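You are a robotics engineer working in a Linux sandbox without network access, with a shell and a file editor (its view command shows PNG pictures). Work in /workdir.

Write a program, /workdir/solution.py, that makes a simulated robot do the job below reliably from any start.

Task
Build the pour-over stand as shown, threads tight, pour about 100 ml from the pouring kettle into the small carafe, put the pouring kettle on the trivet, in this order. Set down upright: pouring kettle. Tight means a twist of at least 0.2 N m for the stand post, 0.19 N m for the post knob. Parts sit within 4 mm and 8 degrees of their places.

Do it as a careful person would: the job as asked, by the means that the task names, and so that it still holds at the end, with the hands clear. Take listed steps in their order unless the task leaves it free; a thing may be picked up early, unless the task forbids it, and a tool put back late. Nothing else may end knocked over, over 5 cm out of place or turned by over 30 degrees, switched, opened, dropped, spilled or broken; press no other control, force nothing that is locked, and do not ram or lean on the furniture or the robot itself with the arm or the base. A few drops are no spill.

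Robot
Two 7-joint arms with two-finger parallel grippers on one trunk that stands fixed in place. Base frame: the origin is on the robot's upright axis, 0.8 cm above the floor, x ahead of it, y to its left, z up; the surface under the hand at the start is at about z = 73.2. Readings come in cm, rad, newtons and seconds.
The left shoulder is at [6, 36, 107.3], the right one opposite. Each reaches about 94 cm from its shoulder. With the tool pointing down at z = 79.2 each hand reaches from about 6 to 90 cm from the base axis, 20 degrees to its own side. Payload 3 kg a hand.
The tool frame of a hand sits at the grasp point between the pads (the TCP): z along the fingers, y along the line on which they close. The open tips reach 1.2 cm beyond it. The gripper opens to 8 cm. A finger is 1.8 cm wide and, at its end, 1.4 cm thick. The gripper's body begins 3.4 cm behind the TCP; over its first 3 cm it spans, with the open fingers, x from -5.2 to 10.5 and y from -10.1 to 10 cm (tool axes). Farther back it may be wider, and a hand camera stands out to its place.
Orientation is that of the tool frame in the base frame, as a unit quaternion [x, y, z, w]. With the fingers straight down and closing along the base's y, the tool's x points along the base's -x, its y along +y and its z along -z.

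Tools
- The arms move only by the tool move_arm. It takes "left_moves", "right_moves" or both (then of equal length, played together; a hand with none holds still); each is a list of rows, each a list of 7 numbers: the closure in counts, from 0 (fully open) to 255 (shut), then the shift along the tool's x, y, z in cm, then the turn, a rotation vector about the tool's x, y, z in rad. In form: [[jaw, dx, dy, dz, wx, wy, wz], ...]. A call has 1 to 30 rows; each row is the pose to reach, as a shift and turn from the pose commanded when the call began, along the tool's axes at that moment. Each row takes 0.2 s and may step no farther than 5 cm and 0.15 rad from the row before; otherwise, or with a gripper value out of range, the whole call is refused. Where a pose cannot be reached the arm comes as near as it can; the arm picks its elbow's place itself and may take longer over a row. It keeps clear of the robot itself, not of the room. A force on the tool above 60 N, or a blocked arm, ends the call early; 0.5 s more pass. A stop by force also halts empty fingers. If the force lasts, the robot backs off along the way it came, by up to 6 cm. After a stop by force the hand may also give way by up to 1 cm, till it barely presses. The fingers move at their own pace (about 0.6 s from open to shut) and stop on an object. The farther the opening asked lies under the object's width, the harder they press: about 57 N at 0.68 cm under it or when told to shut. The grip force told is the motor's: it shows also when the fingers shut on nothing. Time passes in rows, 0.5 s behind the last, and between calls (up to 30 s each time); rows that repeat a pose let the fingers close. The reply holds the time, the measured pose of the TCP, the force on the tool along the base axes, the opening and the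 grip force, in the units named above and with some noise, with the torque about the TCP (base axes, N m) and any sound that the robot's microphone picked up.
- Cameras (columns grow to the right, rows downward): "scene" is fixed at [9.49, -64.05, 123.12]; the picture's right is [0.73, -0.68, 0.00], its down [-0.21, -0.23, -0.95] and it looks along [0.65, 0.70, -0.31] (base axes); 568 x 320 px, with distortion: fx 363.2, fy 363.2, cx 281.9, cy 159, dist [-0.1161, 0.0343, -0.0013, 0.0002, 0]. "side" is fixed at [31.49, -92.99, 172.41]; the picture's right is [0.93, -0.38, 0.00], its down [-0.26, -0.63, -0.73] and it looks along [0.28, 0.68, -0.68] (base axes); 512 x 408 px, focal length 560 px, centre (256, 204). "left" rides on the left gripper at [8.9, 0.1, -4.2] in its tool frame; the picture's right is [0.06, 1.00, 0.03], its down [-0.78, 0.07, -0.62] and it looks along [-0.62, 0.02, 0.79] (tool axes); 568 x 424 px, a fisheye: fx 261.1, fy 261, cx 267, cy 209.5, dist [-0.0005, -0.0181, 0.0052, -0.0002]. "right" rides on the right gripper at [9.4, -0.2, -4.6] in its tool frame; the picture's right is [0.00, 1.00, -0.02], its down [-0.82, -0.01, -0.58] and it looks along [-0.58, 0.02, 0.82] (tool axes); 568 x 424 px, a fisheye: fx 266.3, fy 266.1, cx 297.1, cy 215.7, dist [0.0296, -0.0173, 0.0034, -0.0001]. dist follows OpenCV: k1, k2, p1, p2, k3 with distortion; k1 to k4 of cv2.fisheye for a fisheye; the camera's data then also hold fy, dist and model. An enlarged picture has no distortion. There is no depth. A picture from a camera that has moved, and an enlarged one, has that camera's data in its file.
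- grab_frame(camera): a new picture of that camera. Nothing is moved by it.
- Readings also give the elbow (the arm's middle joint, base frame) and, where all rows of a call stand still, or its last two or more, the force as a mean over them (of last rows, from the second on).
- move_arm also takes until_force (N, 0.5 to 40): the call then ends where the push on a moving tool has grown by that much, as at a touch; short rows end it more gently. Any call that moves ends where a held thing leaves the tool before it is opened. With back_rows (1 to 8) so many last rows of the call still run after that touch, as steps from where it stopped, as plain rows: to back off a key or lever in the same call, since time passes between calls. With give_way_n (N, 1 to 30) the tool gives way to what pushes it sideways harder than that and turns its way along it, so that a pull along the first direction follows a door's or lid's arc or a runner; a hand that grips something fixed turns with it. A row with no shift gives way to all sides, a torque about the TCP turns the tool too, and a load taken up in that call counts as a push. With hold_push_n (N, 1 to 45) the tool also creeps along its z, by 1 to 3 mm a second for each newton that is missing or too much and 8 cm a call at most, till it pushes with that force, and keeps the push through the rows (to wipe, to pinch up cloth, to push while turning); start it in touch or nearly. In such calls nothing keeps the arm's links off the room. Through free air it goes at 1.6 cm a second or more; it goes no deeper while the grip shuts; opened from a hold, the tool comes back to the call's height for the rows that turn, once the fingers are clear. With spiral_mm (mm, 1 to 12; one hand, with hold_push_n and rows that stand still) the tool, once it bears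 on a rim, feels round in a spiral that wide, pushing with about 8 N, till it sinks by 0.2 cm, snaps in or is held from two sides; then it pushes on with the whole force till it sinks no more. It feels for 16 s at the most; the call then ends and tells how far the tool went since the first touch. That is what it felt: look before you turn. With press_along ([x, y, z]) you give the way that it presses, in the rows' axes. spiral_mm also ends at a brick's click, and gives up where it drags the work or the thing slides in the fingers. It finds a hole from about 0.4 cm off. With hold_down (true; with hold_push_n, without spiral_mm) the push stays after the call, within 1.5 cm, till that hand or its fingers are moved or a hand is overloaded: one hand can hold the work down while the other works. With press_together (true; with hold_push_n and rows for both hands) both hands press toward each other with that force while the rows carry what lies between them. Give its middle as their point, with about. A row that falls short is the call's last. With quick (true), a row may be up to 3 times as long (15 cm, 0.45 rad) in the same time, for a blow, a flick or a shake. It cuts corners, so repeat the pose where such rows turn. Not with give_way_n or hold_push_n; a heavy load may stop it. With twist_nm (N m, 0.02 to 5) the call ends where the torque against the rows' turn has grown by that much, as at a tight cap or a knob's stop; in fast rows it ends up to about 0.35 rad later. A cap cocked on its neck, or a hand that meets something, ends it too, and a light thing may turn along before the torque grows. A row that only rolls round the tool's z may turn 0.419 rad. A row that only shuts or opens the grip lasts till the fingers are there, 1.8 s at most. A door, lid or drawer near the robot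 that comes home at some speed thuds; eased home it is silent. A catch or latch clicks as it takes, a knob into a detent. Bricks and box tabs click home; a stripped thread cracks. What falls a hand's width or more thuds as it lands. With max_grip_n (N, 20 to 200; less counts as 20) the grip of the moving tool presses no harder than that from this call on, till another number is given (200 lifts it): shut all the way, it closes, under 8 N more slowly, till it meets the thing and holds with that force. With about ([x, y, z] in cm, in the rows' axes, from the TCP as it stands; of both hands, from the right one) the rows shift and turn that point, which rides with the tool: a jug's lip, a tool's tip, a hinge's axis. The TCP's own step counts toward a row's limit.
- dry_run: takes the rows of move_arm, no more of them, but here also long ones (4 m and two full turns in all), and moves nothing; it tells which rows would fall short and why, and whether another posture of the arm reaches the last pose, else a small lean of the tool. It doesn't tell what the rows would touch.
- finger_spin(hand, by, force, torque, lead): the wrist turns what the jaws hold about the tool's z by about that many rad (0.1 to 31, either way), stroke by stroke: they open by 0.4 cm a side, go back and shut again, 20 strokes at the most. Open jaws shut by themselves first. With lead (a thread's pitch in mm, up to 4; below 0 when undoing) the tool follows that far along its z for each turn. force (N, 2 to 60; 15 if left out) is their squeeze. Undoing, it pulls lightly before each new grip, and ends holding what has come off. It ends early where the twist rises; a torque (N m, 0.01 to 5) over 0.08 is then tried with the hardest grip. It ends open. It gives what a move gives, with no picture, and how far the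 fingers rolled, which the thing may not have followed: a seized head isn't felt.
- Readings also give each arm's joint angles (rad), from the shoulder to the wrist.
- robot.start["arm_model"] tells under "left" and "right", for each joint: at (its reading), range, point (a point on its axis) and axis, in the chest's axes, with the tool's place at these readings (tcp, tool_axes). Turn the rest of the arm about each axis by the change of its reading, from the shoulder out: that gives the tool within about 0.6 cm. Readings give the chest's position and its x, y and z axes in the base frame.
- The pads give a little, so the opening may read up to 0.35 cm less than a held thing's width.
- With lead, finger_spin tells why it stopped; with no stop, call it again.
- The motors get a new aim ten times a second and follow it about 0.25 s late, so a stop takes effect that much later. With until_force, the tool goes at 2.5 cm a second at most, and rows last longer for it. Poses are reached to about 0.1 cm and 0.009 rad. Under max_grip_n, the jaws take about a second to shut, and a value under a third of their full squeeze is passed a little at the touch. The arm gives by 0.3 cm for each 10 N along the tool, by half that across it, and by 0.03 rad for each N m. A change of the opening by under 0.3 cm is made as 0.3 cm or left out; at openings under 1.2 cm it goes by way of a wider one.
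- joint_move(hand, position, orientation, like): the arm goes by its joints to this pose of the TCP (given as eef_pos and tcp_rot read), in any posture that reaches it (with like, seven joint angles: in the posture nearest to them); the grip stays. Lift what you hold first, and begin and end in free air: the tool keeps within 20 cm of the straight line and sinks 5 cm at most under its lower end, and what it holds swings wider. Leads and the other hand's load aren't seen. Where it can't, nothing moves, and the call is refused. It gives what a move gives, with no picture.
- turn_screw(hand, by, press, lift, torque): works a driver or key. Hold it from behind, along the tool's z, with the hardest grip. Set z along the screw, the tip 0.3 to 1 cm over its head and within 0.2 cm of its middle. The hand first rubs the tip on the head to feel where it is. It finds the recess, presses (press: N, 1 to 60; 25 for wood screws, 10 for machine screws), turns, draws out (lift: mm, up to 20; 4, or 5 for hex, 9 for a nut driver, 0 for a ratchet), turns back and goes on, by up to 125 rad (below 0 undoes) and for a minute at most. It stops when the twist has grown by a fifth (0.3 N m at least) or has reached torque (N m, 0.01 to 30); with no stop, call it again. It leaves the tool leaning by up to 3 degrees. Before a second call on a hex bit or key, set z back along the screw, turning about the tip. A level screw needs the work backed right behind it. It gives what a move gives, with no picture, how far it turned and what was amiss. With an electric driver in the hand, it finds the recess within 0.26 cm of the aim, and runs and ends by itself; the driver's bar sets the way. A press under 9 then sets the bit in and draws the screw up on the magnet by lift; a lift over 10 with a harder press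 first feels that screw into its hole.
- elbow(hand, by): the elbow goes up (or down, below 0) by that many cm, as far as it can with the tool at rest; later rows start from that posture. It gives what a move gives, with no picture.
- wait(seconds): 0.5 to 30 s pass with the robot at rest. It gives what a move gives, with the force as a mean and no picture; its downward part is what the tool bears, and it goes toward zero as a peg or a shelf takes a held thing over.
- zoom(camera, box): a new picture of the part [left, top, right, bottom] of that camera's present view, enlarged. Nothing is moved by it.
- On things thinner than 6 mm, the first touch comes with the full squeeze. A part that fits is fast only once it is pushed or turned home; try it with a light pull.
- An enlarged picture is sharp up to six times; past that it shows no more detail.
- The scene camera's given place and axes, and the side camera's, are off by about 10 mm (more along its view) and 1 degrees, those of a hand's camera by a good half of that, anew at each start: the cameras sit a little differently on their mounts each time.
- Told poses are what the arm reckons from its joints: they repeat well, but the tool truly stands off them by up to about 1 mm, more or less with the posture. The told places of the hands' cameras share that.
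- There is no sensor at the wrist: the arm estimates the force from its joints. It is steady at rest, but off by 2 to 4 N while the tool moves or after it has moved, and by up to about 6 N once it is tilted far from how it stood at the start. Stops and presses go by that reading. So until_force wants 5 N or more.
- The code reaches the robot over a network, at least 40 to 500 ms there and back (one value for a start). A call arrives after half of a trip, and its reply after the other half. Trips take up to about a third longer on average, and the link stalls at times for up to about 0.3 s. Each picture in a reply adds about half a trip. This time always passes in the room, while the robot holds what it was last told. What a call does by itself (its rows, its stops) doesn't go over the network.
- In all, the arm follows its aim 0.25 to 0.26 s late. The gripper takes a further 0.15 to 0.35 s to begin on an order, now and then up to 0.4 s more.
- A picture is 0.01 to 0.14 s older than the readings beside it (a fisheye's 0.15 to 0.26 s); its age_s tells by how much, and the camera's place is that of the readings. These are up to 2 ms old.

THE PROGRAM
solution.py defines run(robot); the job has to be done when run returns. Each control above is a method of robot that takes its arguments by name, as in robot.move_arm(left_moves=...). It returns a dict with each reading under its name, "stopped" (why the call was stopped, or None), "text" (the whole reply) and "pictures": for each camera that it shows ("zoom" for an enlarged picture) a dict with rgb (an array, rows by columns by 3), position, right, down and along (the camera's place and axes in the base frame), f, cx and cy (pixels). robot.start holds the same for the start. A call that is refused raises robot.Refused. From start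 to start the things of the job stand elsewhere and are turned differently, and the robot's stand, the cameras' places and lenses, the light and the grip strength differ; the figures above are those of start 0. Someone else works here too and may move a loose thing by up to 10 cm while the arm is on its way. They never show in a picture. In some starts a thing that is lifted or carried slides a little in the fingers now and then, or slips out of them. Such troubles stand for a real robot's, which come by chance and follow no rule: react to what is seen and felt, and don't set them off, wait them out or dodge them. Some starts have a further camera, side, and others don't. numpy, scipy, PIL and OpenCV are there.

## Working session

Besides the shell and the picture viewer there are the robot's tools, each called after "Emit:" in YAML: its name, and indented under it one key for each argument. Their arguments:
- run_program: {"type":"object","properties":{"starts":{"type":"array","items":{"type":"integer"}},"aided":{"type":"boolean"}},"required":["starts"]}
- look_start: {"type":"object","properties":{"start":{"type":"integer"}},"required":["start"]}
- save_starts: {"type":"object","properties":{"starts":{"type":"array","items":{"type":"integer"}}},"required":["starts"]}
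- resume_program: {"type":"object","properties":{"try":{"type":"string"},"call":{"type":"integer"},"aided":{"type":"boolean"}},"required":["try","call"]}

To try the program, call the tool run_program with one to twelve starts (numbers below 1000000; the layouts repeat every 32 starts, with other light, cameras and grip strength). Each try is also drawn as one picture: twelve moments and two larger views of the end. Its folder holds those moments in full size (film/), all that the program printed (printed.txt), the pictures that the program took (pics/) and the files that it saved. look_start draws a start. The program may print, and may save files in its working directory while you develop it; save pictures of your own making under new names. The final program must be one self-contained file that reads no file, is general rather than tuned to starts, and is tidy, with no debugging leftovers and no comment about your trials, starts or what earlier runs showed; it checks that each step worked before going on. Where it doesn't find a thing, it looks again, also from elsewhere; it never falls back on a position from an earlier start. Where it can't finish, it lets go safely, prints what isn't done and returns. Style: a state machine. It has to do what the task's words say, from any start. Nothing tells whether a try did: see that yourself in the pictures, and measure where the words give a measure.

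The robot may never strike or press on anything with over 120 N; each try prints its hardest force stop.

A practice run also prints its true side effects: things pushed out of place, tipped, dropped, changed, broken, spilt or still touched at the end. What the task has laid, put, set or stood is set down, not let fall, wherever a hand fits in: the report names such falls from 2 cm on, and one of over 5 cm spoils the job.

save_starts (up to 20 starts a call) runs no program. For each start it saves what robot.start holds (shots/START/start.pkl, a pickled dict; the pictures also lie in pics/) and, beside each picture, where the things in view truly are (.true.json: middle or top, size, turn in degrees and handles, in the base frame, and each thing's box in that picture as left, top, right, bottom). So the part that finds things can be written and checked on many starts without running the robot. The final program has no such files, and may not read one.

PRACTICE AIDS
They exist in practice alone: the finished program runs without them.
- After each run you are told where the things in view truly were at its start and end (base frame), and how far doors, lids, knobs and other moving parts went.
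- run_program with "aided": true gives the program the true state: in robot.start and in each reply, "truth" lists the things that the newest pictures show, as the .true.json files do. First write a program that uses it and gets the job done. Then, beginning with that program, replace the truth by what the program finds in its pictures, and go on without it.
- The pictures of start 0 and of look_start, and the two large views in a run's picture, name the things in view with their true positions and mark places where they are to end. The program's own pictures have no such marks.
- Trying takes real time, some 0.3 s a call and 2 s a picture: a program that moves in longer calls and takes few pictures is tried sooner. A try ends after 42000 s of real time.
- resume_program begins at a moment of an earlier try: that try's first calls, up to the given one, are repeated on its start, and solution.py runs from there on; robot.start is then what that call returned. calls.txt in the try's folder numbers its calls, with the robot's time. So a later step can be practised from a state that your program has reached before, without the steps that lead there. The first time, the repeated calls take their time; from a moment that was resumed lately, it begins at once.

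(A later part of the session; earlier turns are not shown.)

```bash
cd /workdir && cat src/a_geometry.py src/c_things.py src/e_kinematics.py
```

```text
from contextlib import suppress
from copy import copy
from dataclasses import dataclass
from enum import Enum
from itertools import combinations
from typing import NamedTuple

import cv2
import numpy as np
from scipy import ndimage
from scipy.sparse import csgraph
from scipy.spatial.transform import Rotation

UP = np.array([0.0, 0.0, 1.0])


# ---------------------------------------------------------------- geometry (cm, rad; poses are 4x4)

def unit(v):
    v = np.asarray(v, float)
    return v / np.maximum(np.linalg.norm(v, axis=-1, keepdims=True), 1e-12)


def norm(v):
    return np.linalg.norm(v, axis=-1)


def wrap(angle):
    return (angle + np.pi) % (2 * np.pi) - np.pi


def heading(angle):
    return np.stack([np.cos(angle), np.sin(angle), np.zeros_like(angle)], -1)


def slanting(bearings, slopes):
    """Directions toward the bearings that point down by the slopes."""
    return heading(bearings) * np.cos(slopes)[:, None] - UP * np.sin(slopes)[:, None]


def pose(position=(0, 0, 0), rotation=np.eye(3)):
    position, rotation = np.asarray(position, float), np.asarray(rotation, float)
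    out = np.zeros(np.broadcast_shapes(position.shape[:-1], rotation.shape[:-2]) + (4, 4))
    out[..., :3, :3], out[..., :3, 3], out[..., 3, 3] = rotation, position, 1
    return out


def shift(x=0.0, y=0.0, z=0.0):
    return pose(np.stack(np.broadcast_arrays(x, y, z), -1))


def turn(x=0.0, y=0.0, z=0.0):
    vector = np.stack(np.broadcast_arrays(x, y, z), -1).astype(float)
    matrices = Rotation.from_rotvec(vector.reshape(-1, 3)).as_matrix()
    return pose(rotation=matrices.reshape(vector.shape[:-1] + (3, 3)))


def rotvec(poses):
    vectors = Rotation.from_matrix(poses[..., :3, :3].reshape(-1, 3, 3)).as_rotvec()
    return vectors.reshape(poses.shape[:-2] + (3,))


def inverse(poses):
    back = np.swapaxes(poses[..., :3, :3], -1, -2)
    return pose(-(back @ poses[..., :3, 3:])[..., 0], back)


def place(poses):
    return poses[..., :3, 3]


def yaw_of(poses):
    return np.arctan2(poses[..., 1, 0], poses[..., 0, 0])


def apply(poses, points):
    """Points (n, 3) carried by one pose, or by each of many."""
    points = np.asarray(points, float)
    if points.ndim == 1:
        return poses[..., :3, :3] @ points + place(poses)
    return points @ np.swapaxes(poses[..., :3, :3], -1, -2) + poses[..., None, :3, 3]


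def frame(position, z_axis, x_hint):
    """The pose with this z axis whose x axis is nearest to the hint."""
    z, hint = np.broadcast_arrays(unit(z_axis), np.asarray(x_hint, float))
    y = unit(np.cross(z, hint))
    return pose(position, np.stack([np.cross(y, z), y, z], -1))


def blend(a, b, share):
    """The pose that share of the straight way from a to b."""
    out = a @ turn(*np.moveaxis(rotvec(inverse(a) @ b) * share, -1, 0))
    out[..., :3, 3] = place(a) + (place(b) - place(a)) * share
    return out


def apart(a, b):
    """Distance and angle between poses."""
    return norm(place(a) - place(b)), norm(rotvec(inverse(a) @ b))


def all_round(count):
    return turn(z=np.arange(count) * 2 * np.pi / count)


def box_distance(points, low, high):
    beyond = np.maximum(low - points, points - high)
    return norm(np.maximum(beyond, 0)) + np.minimum(beyond.max(-1), 0)
from b_shapes import *


# ---------------------------------------------------------------- the things of the job, each with its foot at z = 0

PLAIN, BLACK, WHITE, WOOD, WARM, GREEN, GLASS = range(7)

BASE_TOP, RECESS_FLOOR, STUD_TOP, STUD_X, RECESS_X = 1.8, 1.4, 3.0, -6.04, 3.25
SPAN = RECESS_X - STUD_X
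THREAD_LEAD, DRIPPER_TOP = 0.15, 7.1
PAD_FLOOR, POST_SHOULDER, POST_TOP, ARM_TOP, HUB_TOP, FLANGE, TRIVET_TOP = 1.0, 14.8, 17.9, 1.0, 2.0, 2.0, 0.8
CARAFE_INSIDE = [(1.7, 9.0), (2.4, 7.0), (3.0, 4.6), (2.95, 1.4), (2.15, 0.35), (0, 0.35)]
KETTLE_INSIDE = [(3.1, 10.0), (4.0, 0.9), (3.9, 0.3), (0, 0.3)]
HANDLE = frame([-8.8, 0, 2.25], [1.15, 0, 6.15], [1, 0, 0])
SPOUT = [(4.0, 1.6, 0.55), (4.9, 1.65, 0.55), (5.6, 2.1, 0.55), (6.2, 3.1, 0.53), (6.75, 4.8, 0.5), (7.15, 6.5, 0.48),
         (7.6, 7.9, 0.46), (8.3, 8.95, 0.44), (9.1, 9.42, 0.43), (9.8, 9.45, 0.42), (10.7, 9.15, 0.4)]
FINGER_EDGES = np.array([[(0.873, 0.943, -0.35), (0.873, 0.943, 0.85)], [(0.883, 1.432, -0.35), (0.883, 1.432, 0.8)],
                         [(0.712, 0.3, 1.215), (0.712, 1.2, 1.215)], [(-0.813, 0.2, -0.455), (-0.813, 0.75, -0.455)],
                         [(0.975, 1.644, -0.7), (0.975, 2.487, -2.0)], [(1.038, 2.526, -2.3), (1.038, 2.526, -3.1)],
                         [(-0.942, 0.889, -0.6), (-0.942, 1.369, -1.5)], [(1.405, -1.0, -3.321), (1.405, 0.8, -3.321)]])


def finger_wire(gap):
    """The edges of the fingers and the palm that the hand's camera sees, in the tool's frame."""
    one = FINGER_EDGES + [0, gap / 2, 0]
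    return Wire(np.concatenate([one, one * [1, -1, 1]]), 0.15)


def build_shapes():
    corners = [(x, y, 1.8) for x in (-7.45, 7.45) for y in (-4.2, 4.2)]
    base = plate(corners, [(None, 0), (0, 0), (0, BASE_TOP - 0.06)])
    recess = plate([(RECESS_X, 0, 3.08)], [(0, BASE_TOP), (0, RECESS_FLOOR), (None, RECESS_FLOOR)])
    ring = plate([(SPAN, 0, 2.3)], [(0, 0), (0, ARM_TOP)])
    blade = plate([(0, 0, 1.3), (SPAN, 0, 2.95)], [(0, 0), (0, ARM_TOP - 0.04)])
    return {
        "room": Wire([[(0, -70, 0), (0, 0, 0)], [(0, 0, 0), (45, 0, 0)], [(8, 4.1, 16.9), (45, 4.1, 16.9)],
                      [(8, 4.1, 16.9), (8, 30, 16.9)]], 1.0),
        "leaflet": Wire([[(0, -21, 0.2), (0, 21, 0.2)], [(0, 21, 0.2), (14, 21, 26.4)], [(0, -21, 0.2), (14, -21, 26.4)],
                         [(14, -21, 26.4), (14, 21, 26.4)]], 1.0),
        "base": Shape((np.concatenate([base, recess]), BLACK),
                      (lathe([(0.47, BASE_TOP), (0.45, STUD_TOP), (0, STUD_TOP)], shift(STUD_X), 16), PLAIN)),
        "trivet": Shape((lathe([(0, 0), (5, 0), (5, 0.7), (0, TRIVET_TOP)], sides=64), BLACK)),
        "cork pad": Shape((lathe([(0, 0), (3, 0), (3, 1), (2.95, 1.4), (2.8, 1.4), (2.6, PAD_FLOOR), (0, PAD_FLOOR)]), WARM),
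                          fine=0.1),
        "carafe": Shape((lathe([(0, 0), (2.5, 0), (3.28, 1.3), (3.33, 2.5), (3.34, 4.6), (3.0, 5.8), (2.47, 7.4), (2.02, 9),
                                (2.03, 10.3), (2.22, 11), (2.45, 11.85), (2.61, 11.89), (2.68, 12.08), (2.61, 12.22),
                                (2.47, 12.28), (2.33, 12.22), (2.3, 12.04), (1.73, 10.3)] + CARAFE_INSIDE), GLASS)),
        "post": Shape((lathe([(0, 0), (1.9, 0), (1.9, 0.3), (1.2, 1.3)], sides=32), WARM),
                      (lathe([(1.1, 1.3), (1.1, POST_SHOULDER), (0.5, POST_SHOULDER)], sides=32), WOOD),
                      (lathe([(0.5, POST_SHOULDER), (0.48, POST_TOP), (0, POST_TOP)], sides=24), PLAIN), fine=0.15),
        "brass arm": Shape((np.concatenate([ring[:1], blade, ring[::-1]]), WARM),
                           (lathe([(1.3, ARM_TOP), (1.3, HUB_TOP), (0.62, HUB_TOP), (0.56, 0)], sides=32), WARM), fine=0.15),
        "knob": Shape((lathe([(0, 0), (1.39, 0), (1.39, 1.35), (1.18, 1.72), (0.6, 1.86), (0, 1.9)], sides=32), BLACK), fine=0.1),
        "dripper": Shape((lathe([(0, 0), (2.2, 0), (2.2, FLANGE), (2.9, FLANGE), (2.9, 2.5), (2.35, 2.5), (2.45, 2.85),
                                 (4.68, 6.92), (4.5, 7.05)], sides=64), GREEN),
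                         (lathe([(4.5, 7.05), (2.1, 2.9), (0.7, 0.6)], sides=64), WHITE)),
        "kettle": Shape((lathe([(0, 0), (4.1, 0), (4.22, 0.9), (3.3, 9.8)], sides=64), WHITE),
                        (lathe([(3.3, 9.8), (3.35, 10.1)] + KETTLE_INSIDE, sides=64), PLAIN),
                        (lathe([(0, 0), (1.02, 0), (1.02, 6.25), (0, 6.25)], HANDLE, 24), WOOD),
                        (tube([(-7.6, 8.4, 0.38), (-7.2, 8.85, 0.38), (-6.7, 9.05, 0.38), (-3.6, 8.7, 0.38)]), BLACK),
                        (tube(SPOUT), WHITE)),
    }


def pinches(point, tilts, depth=0.0, rise=0.0):
    """Tool poses that close along y on a point, leaning from straight down by these degrees, either way round."""
    tilts = np.radians(tilts)
    poses = shift(z=rise * abs(np.sin(tilts))) @ pose(point) @ turn(y=np.pi - tilts) @ shift(z=-depth)
    return np.concatenate([poses, poses @ turn(z=np.pi)])


@dataclass
class Part:
    """Where a thing goes and how it is held: pinches for each width, of which the very first is the best."""
    parent: str
    seat: np.ndarray
    entry: float
    play: float
    holds: dict
    thread: float = 0.0
    grip: float = 200.0
    round: bool = True

    def __post_init__(self):
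        self.grasps = np.concatenate([grasps for group in self.holds.values() for grasps in group])
        self.widths = np.repeat(list(self.holds), [sum(map(len, group)) for group in self.holds.values()])
        self.openings = np.minimum(self.widths + self.play, 8)
        self.for_seat = np.arange(len(self.grasps)) < (1 if self.thread else np.sum(self.widths == self.widths[0]))


PARTS = {
    "cork pad": Part("base", shift(RECESS_X, 0, RECESS_FLOOR), entry=0.4, play=1.7, grip=40, holds={
        5.85: [pinches(UP, [0, 15, 30, 45], 0.85, 0.5)]}),
    "carafe": Part("cork pad", shift(z=PAD_FLOOR), entry=0.5, play=3.1, grip=40, holds={
        4.3: [pinches(9.6 * UP, [0, 15], 0.2), pinches(9.6 * UP, [30, 50, 70], 0.7)]}),
    "post": Part("base", shift(STUD_X, 0, BASE_TOP), entry=0.6, play=1.5, thread=0.6, holds={
        2.1: [pinches(14.9 * UP, [0])[:1]]
        + [pinches(z * UP, [45, 60, 75, 90, 110, 130], 0.2 + z / 30) for z in (3, 6.5, 10, 13.5)]}),
    "brass arm": Part("post", shift(z=POST_SHOULDER), entry=3.1, play=1.65, round=False, holds={
        2.55: [turn(z=a) @ pinches(1.55 * UP, [0, -13, 13, -26, 26], 0.8, 0.4) for a in (0, -0.5, 0.5)]}),
    "knob": Part("post", shift(z=POST_SHOULDER + HUB_TOP), entry=0.3, play=1.75, thread=0.8, holds={
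        2.65: [pinches(0.75 * UP, [0, 15, 30, 45], 0.75, 0.7)]}),
    "dripper": Part("brass arm", shift(SPAN, 0, -1.3), entry=2.3, play=2.0, grip=40, holds={
        0.5: [shift(0, 3.95, 5.85) @ turn(x=-0.49) @ pinches(0 * UP, [0, -20, 20, -40, 40], 0, 0.3)]}),
    "kettle": Part("trivet", shift(z=TRIVET_TOP), entry=1.0, play=1.9, round=False, holds={
        2.0: [HANDLE @ turn(z=side * a) @ pinches(4.9 * UP, tilts, 0.3)
              for a, tilts in ((1.2, [50, 70]), (1.02, [37, 60]), (0.8, [20]), (0.3, [10, 50])) for side in (1, -1)],
        6.85: [turn(z=a) @ pinches(9.0 * UP, [0, -20, 20]) for a in (0, -0.8, 0.8)]}),
}
from d_vision import *


# ---------------------------------------------------------------- the robot

STRETCHED, STROKE = 0.6, 4.0


def filled(low, high, radius, margin=0.0):
    """Balls (x, y, z, radius) that fill a box."""
    ticks = [np.linspace(a + radius, b - radius, int((b - a - 2 * radius) / (1.3 * radius) + 1.9)) for a, b in zip(low, high)]
    return np.stack(np.meshgrid(*ticks, radius + margin), -1).reshape(-1, 4)


FINGER = np.concatenate([filled((-0.9, 0, -0.9), (0.9, 1.43, 1.2), 0.5), filled((-1.05, 1.0, -3.4), (1.05, 2.55, -1.0), 0.75)])
PALM = np.concatenate([filled((-3.1, -10.2, -10.8), (3.1, 10.2, -3.4), 1.9, 0.5),
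                       filled((-5.2, -1.6, -8.1), (-2.0, 1.6, -4.4), 1.6, 0.6),
                       filled((3.0, -1.6, -8.6), (11.8, 1.6, -3.5), 1.6, 0.6)])
HAND_BULK = np.array([(0, 0, -26, 5.5), (0, 0, -20, 5.5), (0, 0, -14, 5.5), (0, 0, -7, 5), (0, -6, -7, 4.7), (0, 6, -7, 4.7),
                      (9, 0, -6, 2.9), (0, 0, -1, 2.5)])
FOREARM = np.array([(38, 0, 9), (30, 0, 6.5), (23, 0, 6.5), (16, 5, 6), (8, 8, 5.3), (0, 8, 5.5), (8, 0, 5), (0, 0, 6)])


def hand_balls(gap):
    """Balls that fill the fingers and then the palm, in the tool's frame."""
    finger = FINGER + [0, gap / 2, 0, 0]
    return np.concatenate([finger, finger * [1, -1, 1, 1], PALM])


class Chain:
    """One arm's joints, from the robot's arm model. Works on many postures at once."""

    def __init__(self, start, side):
        model = start["arm_model"][side]
        chest = pose(start["chest position"], np.transpose(start["chest axes"]))
        self.home = np.array(model["at"])
        self.low, self.high = np.transpose(model["range"])
        self.points = apply(chest, model["point"])
        self.axes = unit(model["axis"]) @ chest[:3, :3].T
        self.tool = chest @ frame(model["tcp"], model["tool_axes"][2], model["tool_axes"][0])
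        self.forearm = FOREARM[:, :2] * [1, -1] * np.sign((self.points[3] - self.points[4]) @ self.axes[4])
        self.cross = np.array([np.cross(np.eye(3), axis) for axis in self.axes])

    def forward(self, q):
        """The tool's pose, and a point on each joint's axis with that axis."""
        rotation, offset = np.tile(np.eye(3), (len(q), 1, 1)), np.zeros((len(q), 3))
        points, axes = np.empty((2, len(q), 7, 3))
        for j, cross in enumerate(self.cross):
            angle = (q[:, j] - self.home[j])[:, None, None]
            points[:, j], axes[:, j] = rotation @ self.points[j] + offset, rotation @ self.axes[j]
            rotation = rotation @ (np.eye(3) + np.sin(angle) * cross + (1 - np.cos(angle)) * (cross @ cross))
            offset = points[:, j] - rotation @ self.points[j]
        return pose(offset, rotation) @ self.tool, points, axes

    def bulk(self, q):
        """Middles and radii of coarse balls round the forearm and then the hand."""
        tools, points, axes = self.forward(q)
        forearm = points[:, 4:5] + self.forearm @ axes[:, 4:6]
        return np.concatenate([forearm, apply(tools, HAND_BULK[:, :3])], 1), np.r_[FOREARM[:, 2], HAND_BULK[:, 3]]

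    def step(self, q, goals, damping=1e-4, drift=None):
        """The least joint motion toward the goals (as the robot's own solver takes it), and the error before it."""
        tools, points, axes = self.forward(q)
        error = np.concatenate([(place(goals) - place(tools)) / 100, rotvec(goals @ inverse(tools))], -1)[..., None]
        across = np.concatenate([np.cross(axes, place(tools)[:, None] - points) / 100, axes], -1)
        jacobian = np.swapaxes(across, 1, 2)
        drift = np.zeros(q.shape + (1,)) if drift is None else drift[..., None]
        change = (across @ np.linalg.solve(jacobian @ across + damping * np.eye(6), error - jacobian @ drift) + drift)[..., 0]
        return change * np.minimum(1, 0.5 / (norm(change)[:, None] + 1e-9)), norm(error[:, :3, 0]) * 100 + norm(error[:, 3:, 0]) * 10

    def slack(self, q):
        """How far each posture is from a joint's end or from a stretched arm."""
        return np.minimum(np.minimum(q - self.low, self.high - q).min(-1), q[..., 3] - STRETCHED)

    def track(self, q, goals, rounds=4):
        """The postures after short straight moves to the goals, and their slack (below 0 if they don't arrive)."""
        for _ in range(rounds):
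            change, miss = self.step(q, goals)
            q = q + change
        return q, np.where(miss < 0.3, self.slack(q), -1)

    def solve(self, goals, rounds=24):
        """Several postures for each goal that keep off the joints' ends, and their slack."""
        seeds = np.array([(0, 0.2, 0, 1.8, 0, 1.2, 0.7), (0, 0.2, 0, 1.8, 0, 1.2, -2.2), (0.3, 0.4, 0, 1.9, -1.7, 1.0, 0.7),
                          (0.3, 0.4, 0, 1.9, -1.7, 1.0, -2.2), (-0.3, 0.4, 0, 1.9, 1.7, 1.0, 0.7), (-0.3, 0.4, 0, 1.9, 1.7, 1.0, -2.2)])
        q, goals = np.tile(seeds, (len(goals), 1)), np.repeat(goals, len(seeds), 0)
        away = place(goals) - self.points[0]
        q[:, 0] += self.axes[0, 2] * np.arctan2(away[:, 1], away[:, 0])
        low = np.where(np.arange(7) == 3, STRETCHED, self.low)
        for _ in range(rounds):
            drift = np.maximum(self.low + 0.7 - q, 0) - np.maximum(q - self.high + 0.7, 0)
            drift[:, 2] -= 0.2 * q[:, 2]
            q = np.clip(q + self.step(q, goals, 2e-3, 0.5 * drift)[0], low, self.high)
        q, slack = self.track(q, goals, 3)
        return q.reshape(-1, len(seeds), 7), slack.reshape(-1, len(seeds))


class Trouble(Exception):
    """A step did not work out; lost names the things that have to be looked for anew."""

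    def __init__(self, message, *lost):
        super().__init__(message)
        self.lost = lost


class Hand:
    """One arm of the robot with its gripper and camera, and what it holds."""

    def __init__(self, robot, side):
        self.robot, self.side, self.chain = robot, side, Chain(robot.start, side)
        self.outward = np.sign(self.chain.points[0, 1])
        self.held = self.hold = self.way_out = None
        self.note(robot.start)
        self.camera = Camera(robot.start["pictures"][side], self.tool)
        self.jaw = 0

    def note(self, reply):
        """Takes in the readings of a reply, and gives the reason why its call was stopped."""
        self.reply = reply
        self.tool = pose(self.reading("eef_pos"), Rotation.from_quat(self.reading("tcp_rot")).as_matrix())
        self.q, self.gap = np.array(self.reading("joint angles")), self.reading("finger_gap")
        return reply.get("stopped")

    def reading(self, name):
        return self.reply[f"{self.side}_{name}"]

    def play(self, steps, **options):
        rows = [[self.jaw, *row] for row in np.c_[place(steps), rotvec(steps)].tolist()]
        return self.note(self.robot.move_arm(**{f"{self.side}_moves": rows}, **options))

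    def stay(self, rows, **options):
        return self.play(shift(np.zeros(rows)), **options)

    def grip(self, opening, force=200):
        self.jaw = round(255 * (1 - opening / 8))
        self.stay(1, max_grip_n=force)

    def follow(self, waypoints, pace, **options):
        """Goes smoothly through the poses, at that share of the top speed. Gives the reason for a stop."""
        way = np.array([self.tool, *waypoints])
        far, angle = apart(way[:-1], way[1:])
        marks = np.r_[0, np.cumsum(np.maximum(far / 5, angle / 0.15) / pace + 1e-6)]
        calls = int(marks[-1] / 17) + 1
        rows = int(marks[-1] / calls * np.pi / 2) + 1
        eased = (1 - np.cos(np.pi * np.minimum(np.arange(1, rows + 3) / rows, 1))) / 2
        start = way[0]
        for call in range(calls):
            index = np.interp((call + eased) / calls * marks[-1], marks, np.arange(len(way)))
            i = np.minimum(index.astype(int), len(way) - 2)
            poses = blend(way[i], way[i + 1], (index - i)[:, None])
            if stopped := self.play(inverse(start) @ poses, **options):
                return stopped
            start = poses[-1]
        return None

    def glide(self, waypoints, pace, **options):
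        """Follows the poses through free air, and makes sure of arriving."""
        stopped = self.follow(waypoints, pace, **options)
        far, angle = apart(self.tool, waypoints[-1])
        if stopped or far > 1.2 or angle > 0.06:
            raise Trouble(f"the {self.side} hand did not arrive: {stopped or 'out of reach'}")

    def swing(self, start, goal):
        """Goes by the joints from one posture to another; a long or refused move is halved, a short refused one goes by rows."""
        tool, length = self.chain.forward(goal[None])[0][0], abs(goal - start)[:6].max()
        if length < 1.2:
            orientation = Rotation.from_matrix(tool[:3, :3]).as_quat()
            with suppress(self.robot.Refused):
                if stopped := self.note(self.robot.joint_move(hand=self.side, position=place(tool).tolist(),
                                                              orientation=orientation.tolist(), like=goal.tolist())):
                    raise Trouble(f"the {self.side} hand did not arrive: {stopped}")
                return
        if length < 0.2:
            self.glide(self.chain.forward(np.linspace(start, goal, 5)[1:])[0], 0.3, until_force=12)
        else:
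            self.swing(start, (start + goal) / 2)
            self.swing((start + goal) / 2, goal)

    def roll(self, angle, step, lift=0.0, **options):
        """Draws back by the lift and turns about the tool's z, by at most that step in each row."""
        return self.play(shift(z=-lift) @ turn(z=np.r_[0, np.linspace(0, angle, int(abs(angle) / step) + 2)]), **options)

    def wound(self):
        """How far the wrist has come in a stroke that lies in the middle of its range."""
        chain = self.chain
        return np.sign(chain.axes[6] @ chain.tool[:3, 2]) * (self.q[6] - (chain.low[6] + chain.high[6]) / 2) + STROKE / 2

    def press_down(self, force, rows, **options):
        return self.stay(rows, hold_push_n=force, press_along=(-self.tool[2, :3]).tolist(), **options)

    def look(self, points=None):
        """A picture enlarged round the points, or the camera's whole view."""
        box = None if points is None else self.camera.box(self.tool, points)
        if box is None:
            return Picture(self.robot.grab_frame(camera=self.side)["pictures"][self.side], self.camera, self.gap)
        return Picture(self.robot.zoom(camera=self.side, box=box)["pictures"]["zoom"], self.camera, self.gap)
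```

```bash
cd /workdir && cat src/f_scene.py
```

```text
from e_kinematics import *


# ---------------------------------------------------------------- where things are

LYING_POST = shift(-9, 0, 1.9) @ turn(y=np.radians(93))
COUNTER = [((8, 4.1, -80), (70, 200, 16.9)), ((5.5, 8.5, -80), (8, 200, 13)), ((36, 4.9, 0), (70, 200, 38))]
LOOSE = ["kettle", "trivet", "dripper", "brass arm", "post", "cork pad", "carafe", "knob"]


def wedge_distance(points, right_end, left_end):
    """Distance from a leaflet that leans back from its front edge at x = 0."""
    x, y, z = np.moveaxis(points, -1, 0)
    return np.max([0.47 * z - 0.88 * x, z - 26.5, right_end - y, y - left_end], 0)


class Scene:
    """The poses of the room and of the things that rest in it."""

    def __init__(self):
        self.shapes, self.poses, self.built = build_shapes(), {}, ["base"]
        self.clutter = np.zeros((0, 3))

    @property
    def table(self):
        return self.poses["room"][2, 3]

    def solids(self, *but):
        return [(self.shapes[name], at) for name, at in self.poses.items()
                if name not in but and isinstance(self.shapes[name], Shape)]

    def move(self, name, at):
        """Sets a thing's pose; all that is built goes along with a part of the stand."""
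        for other in self.built if name in self.built else ():
            if other != name:
                self.poses[other] = at @ inverse(self.poses[name]) @ self.poses[other]
        self.poses[name] = at

    def seat(self, name):
        return self.poses[PARTS[name].parent] @ PARTS[name].seat

    def add_to_stand(self, name):
        if name != "kettle":
            self.poses[name], self.built = self.seat(name), list(dict.fromkeys([*self.built, name]))

    def clearance(self, middles, radii, but=(), depth=40):
        """For each set of balls (sets, balls, 3), the least distance from the furniture and the things, up to 5 cm.
        Beside the leaflet, the table counts as free to this depth."""
        room = apply(inverse(self.poses["room"]), middles)
        beside_leaflet = apply(inverse(self.poses["room"]) @ self.poses["leaflet"], [0, -21, 0])[1]
        least = np.min([*(box_distance(room, *box) for box in COUNTER), 68 - room[..., 0],
                        wedge_distance(room - [depth, 0, 0], -200, beside_leaflet),
                        wedge_distance(apply(inverse(self.poses["leaflet"]), middles), -21, 21)], 0)
        least = np.minimum((least - radii).min(1) - 0.5, 5)
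        low, high = middles.min(1), middles.max(1)
        for shape, at in self.solids(*but):
            near = box_distance(apply(at, shape.middle), low, high) < shape.radius + np.max(radii) + least
            gaps = shape.distance(apply(inverse(at), middles[near])) - radii
            least[near] = np.minimum(least[near], gaps.min(1))
        return least

    def free_places(self, name):
        """Poses on the bare table in which a thing can be put down for a while: (places, turns, 4, 4)."""
        spots = apply(self.poses["room"], np.mgrid[4:32:1.5, -70:-6:1.5, 0:1].reshape(3, -1).T)
        room = np.minimum(apply(inverse(self.poses["room"]), spots)[:, 0] + 3, 11)
        room = np.minimum(room, -2 - apply(inverse(self.poses["room"]), spots)[:, 1])
        for points in [apply(at, other.hull) for other, at in self.solids(name)] + [self.clutter]:
            room = np.minimum(room, norm(spots[:, None, :2] - points[:, :2]).min(1, initial=11))
        merit, chosen = np.where(room > 3.5, room - 0.1 * norm(spots[:, :2] - [56, 0]), -np.inf), []
        while len(chosen) < 6 and np.isfinite(merit.max()):
            chosen.append(spots[merit.argmax()])
            merit[norm(spots - chosen[-1]) < 10] = -np.inf
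        spots, is_round = pose(np.reshape(chosen, (-1, 1, 3))), PARTS[name].round
        rests = all_round(1 if is_round else 12) @ shift(-self.shapes[name].middle[0])
        if name == "post" and abs(self.poses.get(name, LYING_POST)[2, 2]) < 0.5:
            rests = np.concatenate([rests, all_round(8) @ LYING_POST])
        poses = (spots @ rests).reshape(-1, 4, 4)
        return poses[[self.stands_free(name, at) for at in poses], None] @ all_round(12 if is_round else 1)

    def stands_free(self, name, at):
        """Whether the thing would be clear of all others, with its foot on the bare table."""
        hull = apply(at, self.shapes[name].hull)
        foot = hull[hull[:, 2] < self.table + 0.8]
        return (norm(foot[:, None, :2] - self.clutter[:, :2]).min(initial=9) > 1 and self.clearance(hull[None], 0, [name])[0] > 1.5
                and np.all(apply(inverse(self.poses["room"]), foot)[:, :2] * [1, -1] > 1))

    def foreseen(self, name):
        """The scene as it will be when it is this thing's turn."""
        later = self.without()
        for other in list(PARTS)[:list(PARTS).index(name)]:
            later.poses[other] = later.seat(other)
        later.built = ["base", *list(PARTS)[:list(PARTS).index(name)]]
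        return later

    def without(self, *names):
        scene = copy(self)
        scene.poses = {name: at for name, at in self.poses.items() if name not in names}
        return scene

    def note_clutter(self, pictures):
        """Marks where the table is covered by something that is no thing of the job."""
        spots = apply(self.poses["room"], np.mgrid[1.5:38, -80:-1.5, 0:1].reshape(3, -1).T)
        votes = np.zeros(len(spots))
        for picture in pictures:
            seen = in_sight(picture, spots, self.solids()) & (self.clearance(spots[:, None], 0) > 1.5)
            if seen.any():
                votes[seen] += 0.4 - picture.tones(spots[seen])[:, WARM]
        self.clutter = spots[votes > 0.5]

    def overlaps(self, name, at, but):
        points = apply(at, self.shapes[name].hull)
        return np.mean(self.clearance(points[:, None], 0, [*but, *self.built * (name in self.built)], 68) < 0.25) > 0.1

    def is_seated(self, name):
        """Whether a thing is in its place, or on its thread over it."""
        off, middle = inverse(self.seat(name)) @ self.poses[name], self.shapes[name].middle * UP
        aside, leeway = apply(off, middle) - middle, {"kettle": 0.8, "dripper": 0.7, "carafe": 0.55}.get(name, 0.45)
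        return bool(norm(aside[:2]) < leeway and abs(aside[2]) < PARTS[name].thread + 0.5 and off[2, 2] > np.cos(0.12)
                    and (name != "brass arm" or abs(yaw_of(off)) < 0.06))

    def likeness(self, name, at, pictures, covers):
        """How well the pictures bear the pose out, with 1 for just well enough; None if it is out of sight."""
        shares = support(self.shapes[name], at, pictures, covers)
        if shares is None:
            return None
        return shares[0] / 0.45 if name == "carafe" else shares[0] * ramp(shares[1], -0.5, 0.3) / 0.66

    def refit(self, name, at, pictures, covers, reaches=(0.8, 0.4, 0.2, 0.12)):
        """A resting thing's pose, made to fit the pictures."""
        lying = abs(at[2, 2]) < 0.9
        turns = lying or name in ("base", "kettle") or (name == "brass arm" and name not in self.built)
        axes = frame(apply(at, self.shapes[name].middle), UP, at[:3, 2 if lying else 0])
        on_thread = name in ("post", "knob") and name not in self.built and at[2, 3] > self.table + 1
        freedom = (2, 2, 0.3 * (lying or on_thread), 0, 0.05 * lying, 0.2 * turns)
        return fit(self.shapes[name], at, pictures, freedom, covers, axes, reaches)

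    def refit_held(self, name, hold, picture, far=False):
        """The likeness of a thing between the fingers, and how it sits there after a small or a far slide or turn."""
        shape, tool = self.shapes[name], picture.tool
        if far:
            pivot, swing = np.meshgrid(np.arange(-1.2, 1.2, 0.07), [0] if PARTS[name].round else np.linspace(-0.4, 0.4, 11))
            holds = turn(y=pivot.ravel()) @ turn(*np.outer(hold[:3, 2], swing)) @ hold
            starts = likeliest(shape, tool @ holds, np.mgrid[-2:2:0.3, 0:1, -2:2:0.3].reshape(3, -1).T @ tool[:3, :3].T, [picture], 8)
        else:
            starts = [*shift(z=[0, -0.35, -0.7, -1.1, 0.4]) @ tool @ hold, *tool @ turn(y=[-0.25, -0.1, 0.1, 0.25]) @ hold,
                      *tool @ shift(x=[-0.5, 0.5]) @ hold]
        poses = [fit(shape, start, [picture], (0.1, 0.03, 0.2, 0.01, 0.04, 0.03), (), tool, (0.3, 0.15, 0.08)) for start in starts]
        merit = [(self.likeness(name, at, [picture], ()) or 0) * (1 - 0.03 * min(np.sqrt(k), 3)) for k, at in enumerate(poses)]
        return max(merit), inverse(tool) @ poses[np.argmax(merit)]

    def moved(self, pictures, covers=()):
        """The loose things that should be in plain sight in the pictures, but are not where they were seen."""
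        names = []
        for name in (name for name in LOOSE if name in self.poses and name not in self.built):
            hull, hiding = apply(self.poses[name], self.shapes[name].hull), [*self.solids(name), *covers]
            showing = [picture for picture in pictures if in_sight(picture, hull, hiding).mean() > 0.7]
            likeness = self.likeness(name, self.refit(name, self.poses[name], showing, hiding, (0.5, 0.25)), showing, hiding)
            if (likeness or 2) < 1.1: dev("around", name=name, like=likeness)  # DEV
            if likeness is not None and likeness < 0.8:
                names.append(name)
        return names

    def on_table(self, name, sweep, covers):
        """Poses in which the swept pictures may show the thing resting on the table."""
        shape, pictures, turns = self.shapes[name], sweep.pictures, np.arange(60) * np.pi / 30
        starts = sweep.find(shape, np.eye(4), turns if name in ("base", "kettle", "brass arm") else np.zeros(1), 6)
        if name == "post":
            lying = [self.refit(name, at, pictures, covers) for at in sweep.find(shape, LYING_POST, turns, 8)]
            lying.sort(key=lambda at: self.likeness(name, at, pictures, covers) or 0)
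            offsets = np.mgrid[-0.7:0.8:0.7, -0.9:1:0.3, -4:4.1:0.5].reshape(3, -1).T
            for at in lying[-2:]:
                turned = at @ pose(shape.middle) @ turn(x=np.linspace(-0.15, 0.15, 9)) @ pose(-shape.middle)
                starts += [at, *likeliest(shape, turned, offsets @ at[:3, :3].T, pictures, 3)]
        return [self.refit(name, at, pictures, covers) for at in starts]

    def near_seat(self, name, pictures, covers):
        """Poses in which the pictures may show the thing at its seat, or stuck on the way there."""
        shape, part = self.shapes[name], PARTS[name]
        starts = [*shift(z=[0, part.thread + part.entry]) @ self.seat(name)]
        if name == "brass arm":
            swing, droop = np.mgrid[-3.1:3.1:0.06, 0.04:0.3:0.1].reshape(2, -1)
            starts += [*likeliest(shape, starts[0] @ turn(z=swing) @ turn(y=droop), np.outer(np.arange(0, 3, 0.4), UP), pictures, 5)]
        return [fit(shape, at, pictures, (0.5, 0.5, 0.5, 0.05, 0.05, 0.2 * (not part.round)), covers) for at in starts]

    def search(self, names, pictures, middle, span, least=1.15):
        """Looks for the things within the span of a point and at their seats. Gives those that it doesn't find."""
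        for picture in pictures:
            picture.gauge(apply(self.poses["room"], np.mgrid[2:38, -70:-2, 0:1].reshape(3, -1).T))
        sweep, missing = Sweep(pictures, middle - span, middle + span, self.table), list(names)
        for name in names:
            covers = self.solids(*(other for other in missing if other != "base" or name == "base"))
            found = [at for at in self.on_table(name, sweep, covers) if not self.overlaps(name, at, missing)]
            if name in PARTS and PARTS[name].parent in self.built:
                found += self.near_seat(name, pictures, covers)
            merit = [self.likeness(name, at, pictures, covers) or 0 for at in found]
            dev("search", name=name, merit=sorted(merit)[:-4:-1])  # DEV
            if max(merit, default=0) >= least:
                self.move(name, found[np.argmax(merit)])
                missing.remove(name)
                hull = apply(self.poses[name], self.shapes[name].hull)
                self.clutter = self.clutter[norm(self.clutter[:, None, :2] - hull[:, :2]).min(1) > 1.5]
        return missing

    def find_room(self, pictures, middle):
        """Finds the base near a point at about the table's height, then the table's corner and the leaflet behind the base."""
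        for picture in pictures:
            picture.gauge(middle + np.mgrid[-12:16, -25:15, 0:1].reshape(3, -1).T)

        def best_fit(name, poses, least):
            poses = [fit(self.shapes[name], at, pictures, (3, 3, name == "base", 0, 0, 0.15), reaches=(1.8, 0.9, 0.5, 0.3))
                     for at in poses]
            merit = [self.likeness(name, at, pictures, ()) or 0 for at in poses]
            dev("room", name=name, merit=merit)  # DEV
            if max(merit) < least:
                raise Trouble(f"the {name} was not found")
            return poses[np.argmax(merit)]

        def swept(name, near, span, yaws):
            return Sweep(pictures, near - span, near + span, near[2], 0.8, 1.1).find(self.shapes[name], np.eye(4), yaws, 4)

        base = best_fit("base", swept("base", middle, 48, np.arange(48) * np.pi / 24), 0.9)
        room = best_fit("room", swept("room", place(base), 70, np.arange(-0.5, 0.5, 0.035)), 0.9)
        behind, aside, yaw = np.mgrid[14:30, -20:21, -0.45:0.46:0.05].reshape(3, -1)
        tries = pose(place(base), room[:3, :3]) @ shift(behind, aside) @ turn(z=yaw)
        points, tangents, _ = (v[::3] for v in self.shapes["leaflet"].edges)
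        points, tangents = apply(tries, points), apply(pose(rotation=tries[:, :3, :3]), tangents)
        score = sum((picture.edginess(points, tangents, 1.1) * picture.shows(points)).sum(1) for picture in pictures)
        self.poses = {"base": base, "room": room, "leaflet": best_fit("leaflet", tries[np.argsort(-score)[:4]], 0.7)}

    def refit_room(self, pictures):
        for name in ("room", "leaflet"):
            self.poses[name][2, 3] = self.poses["base"][2, 3]
            self.poses[name] = fit(self.shapes[name], self.poses[name], pictures, (1, 1, 0, 0, 0, 0.03), reaches=(1, 0.5))
```

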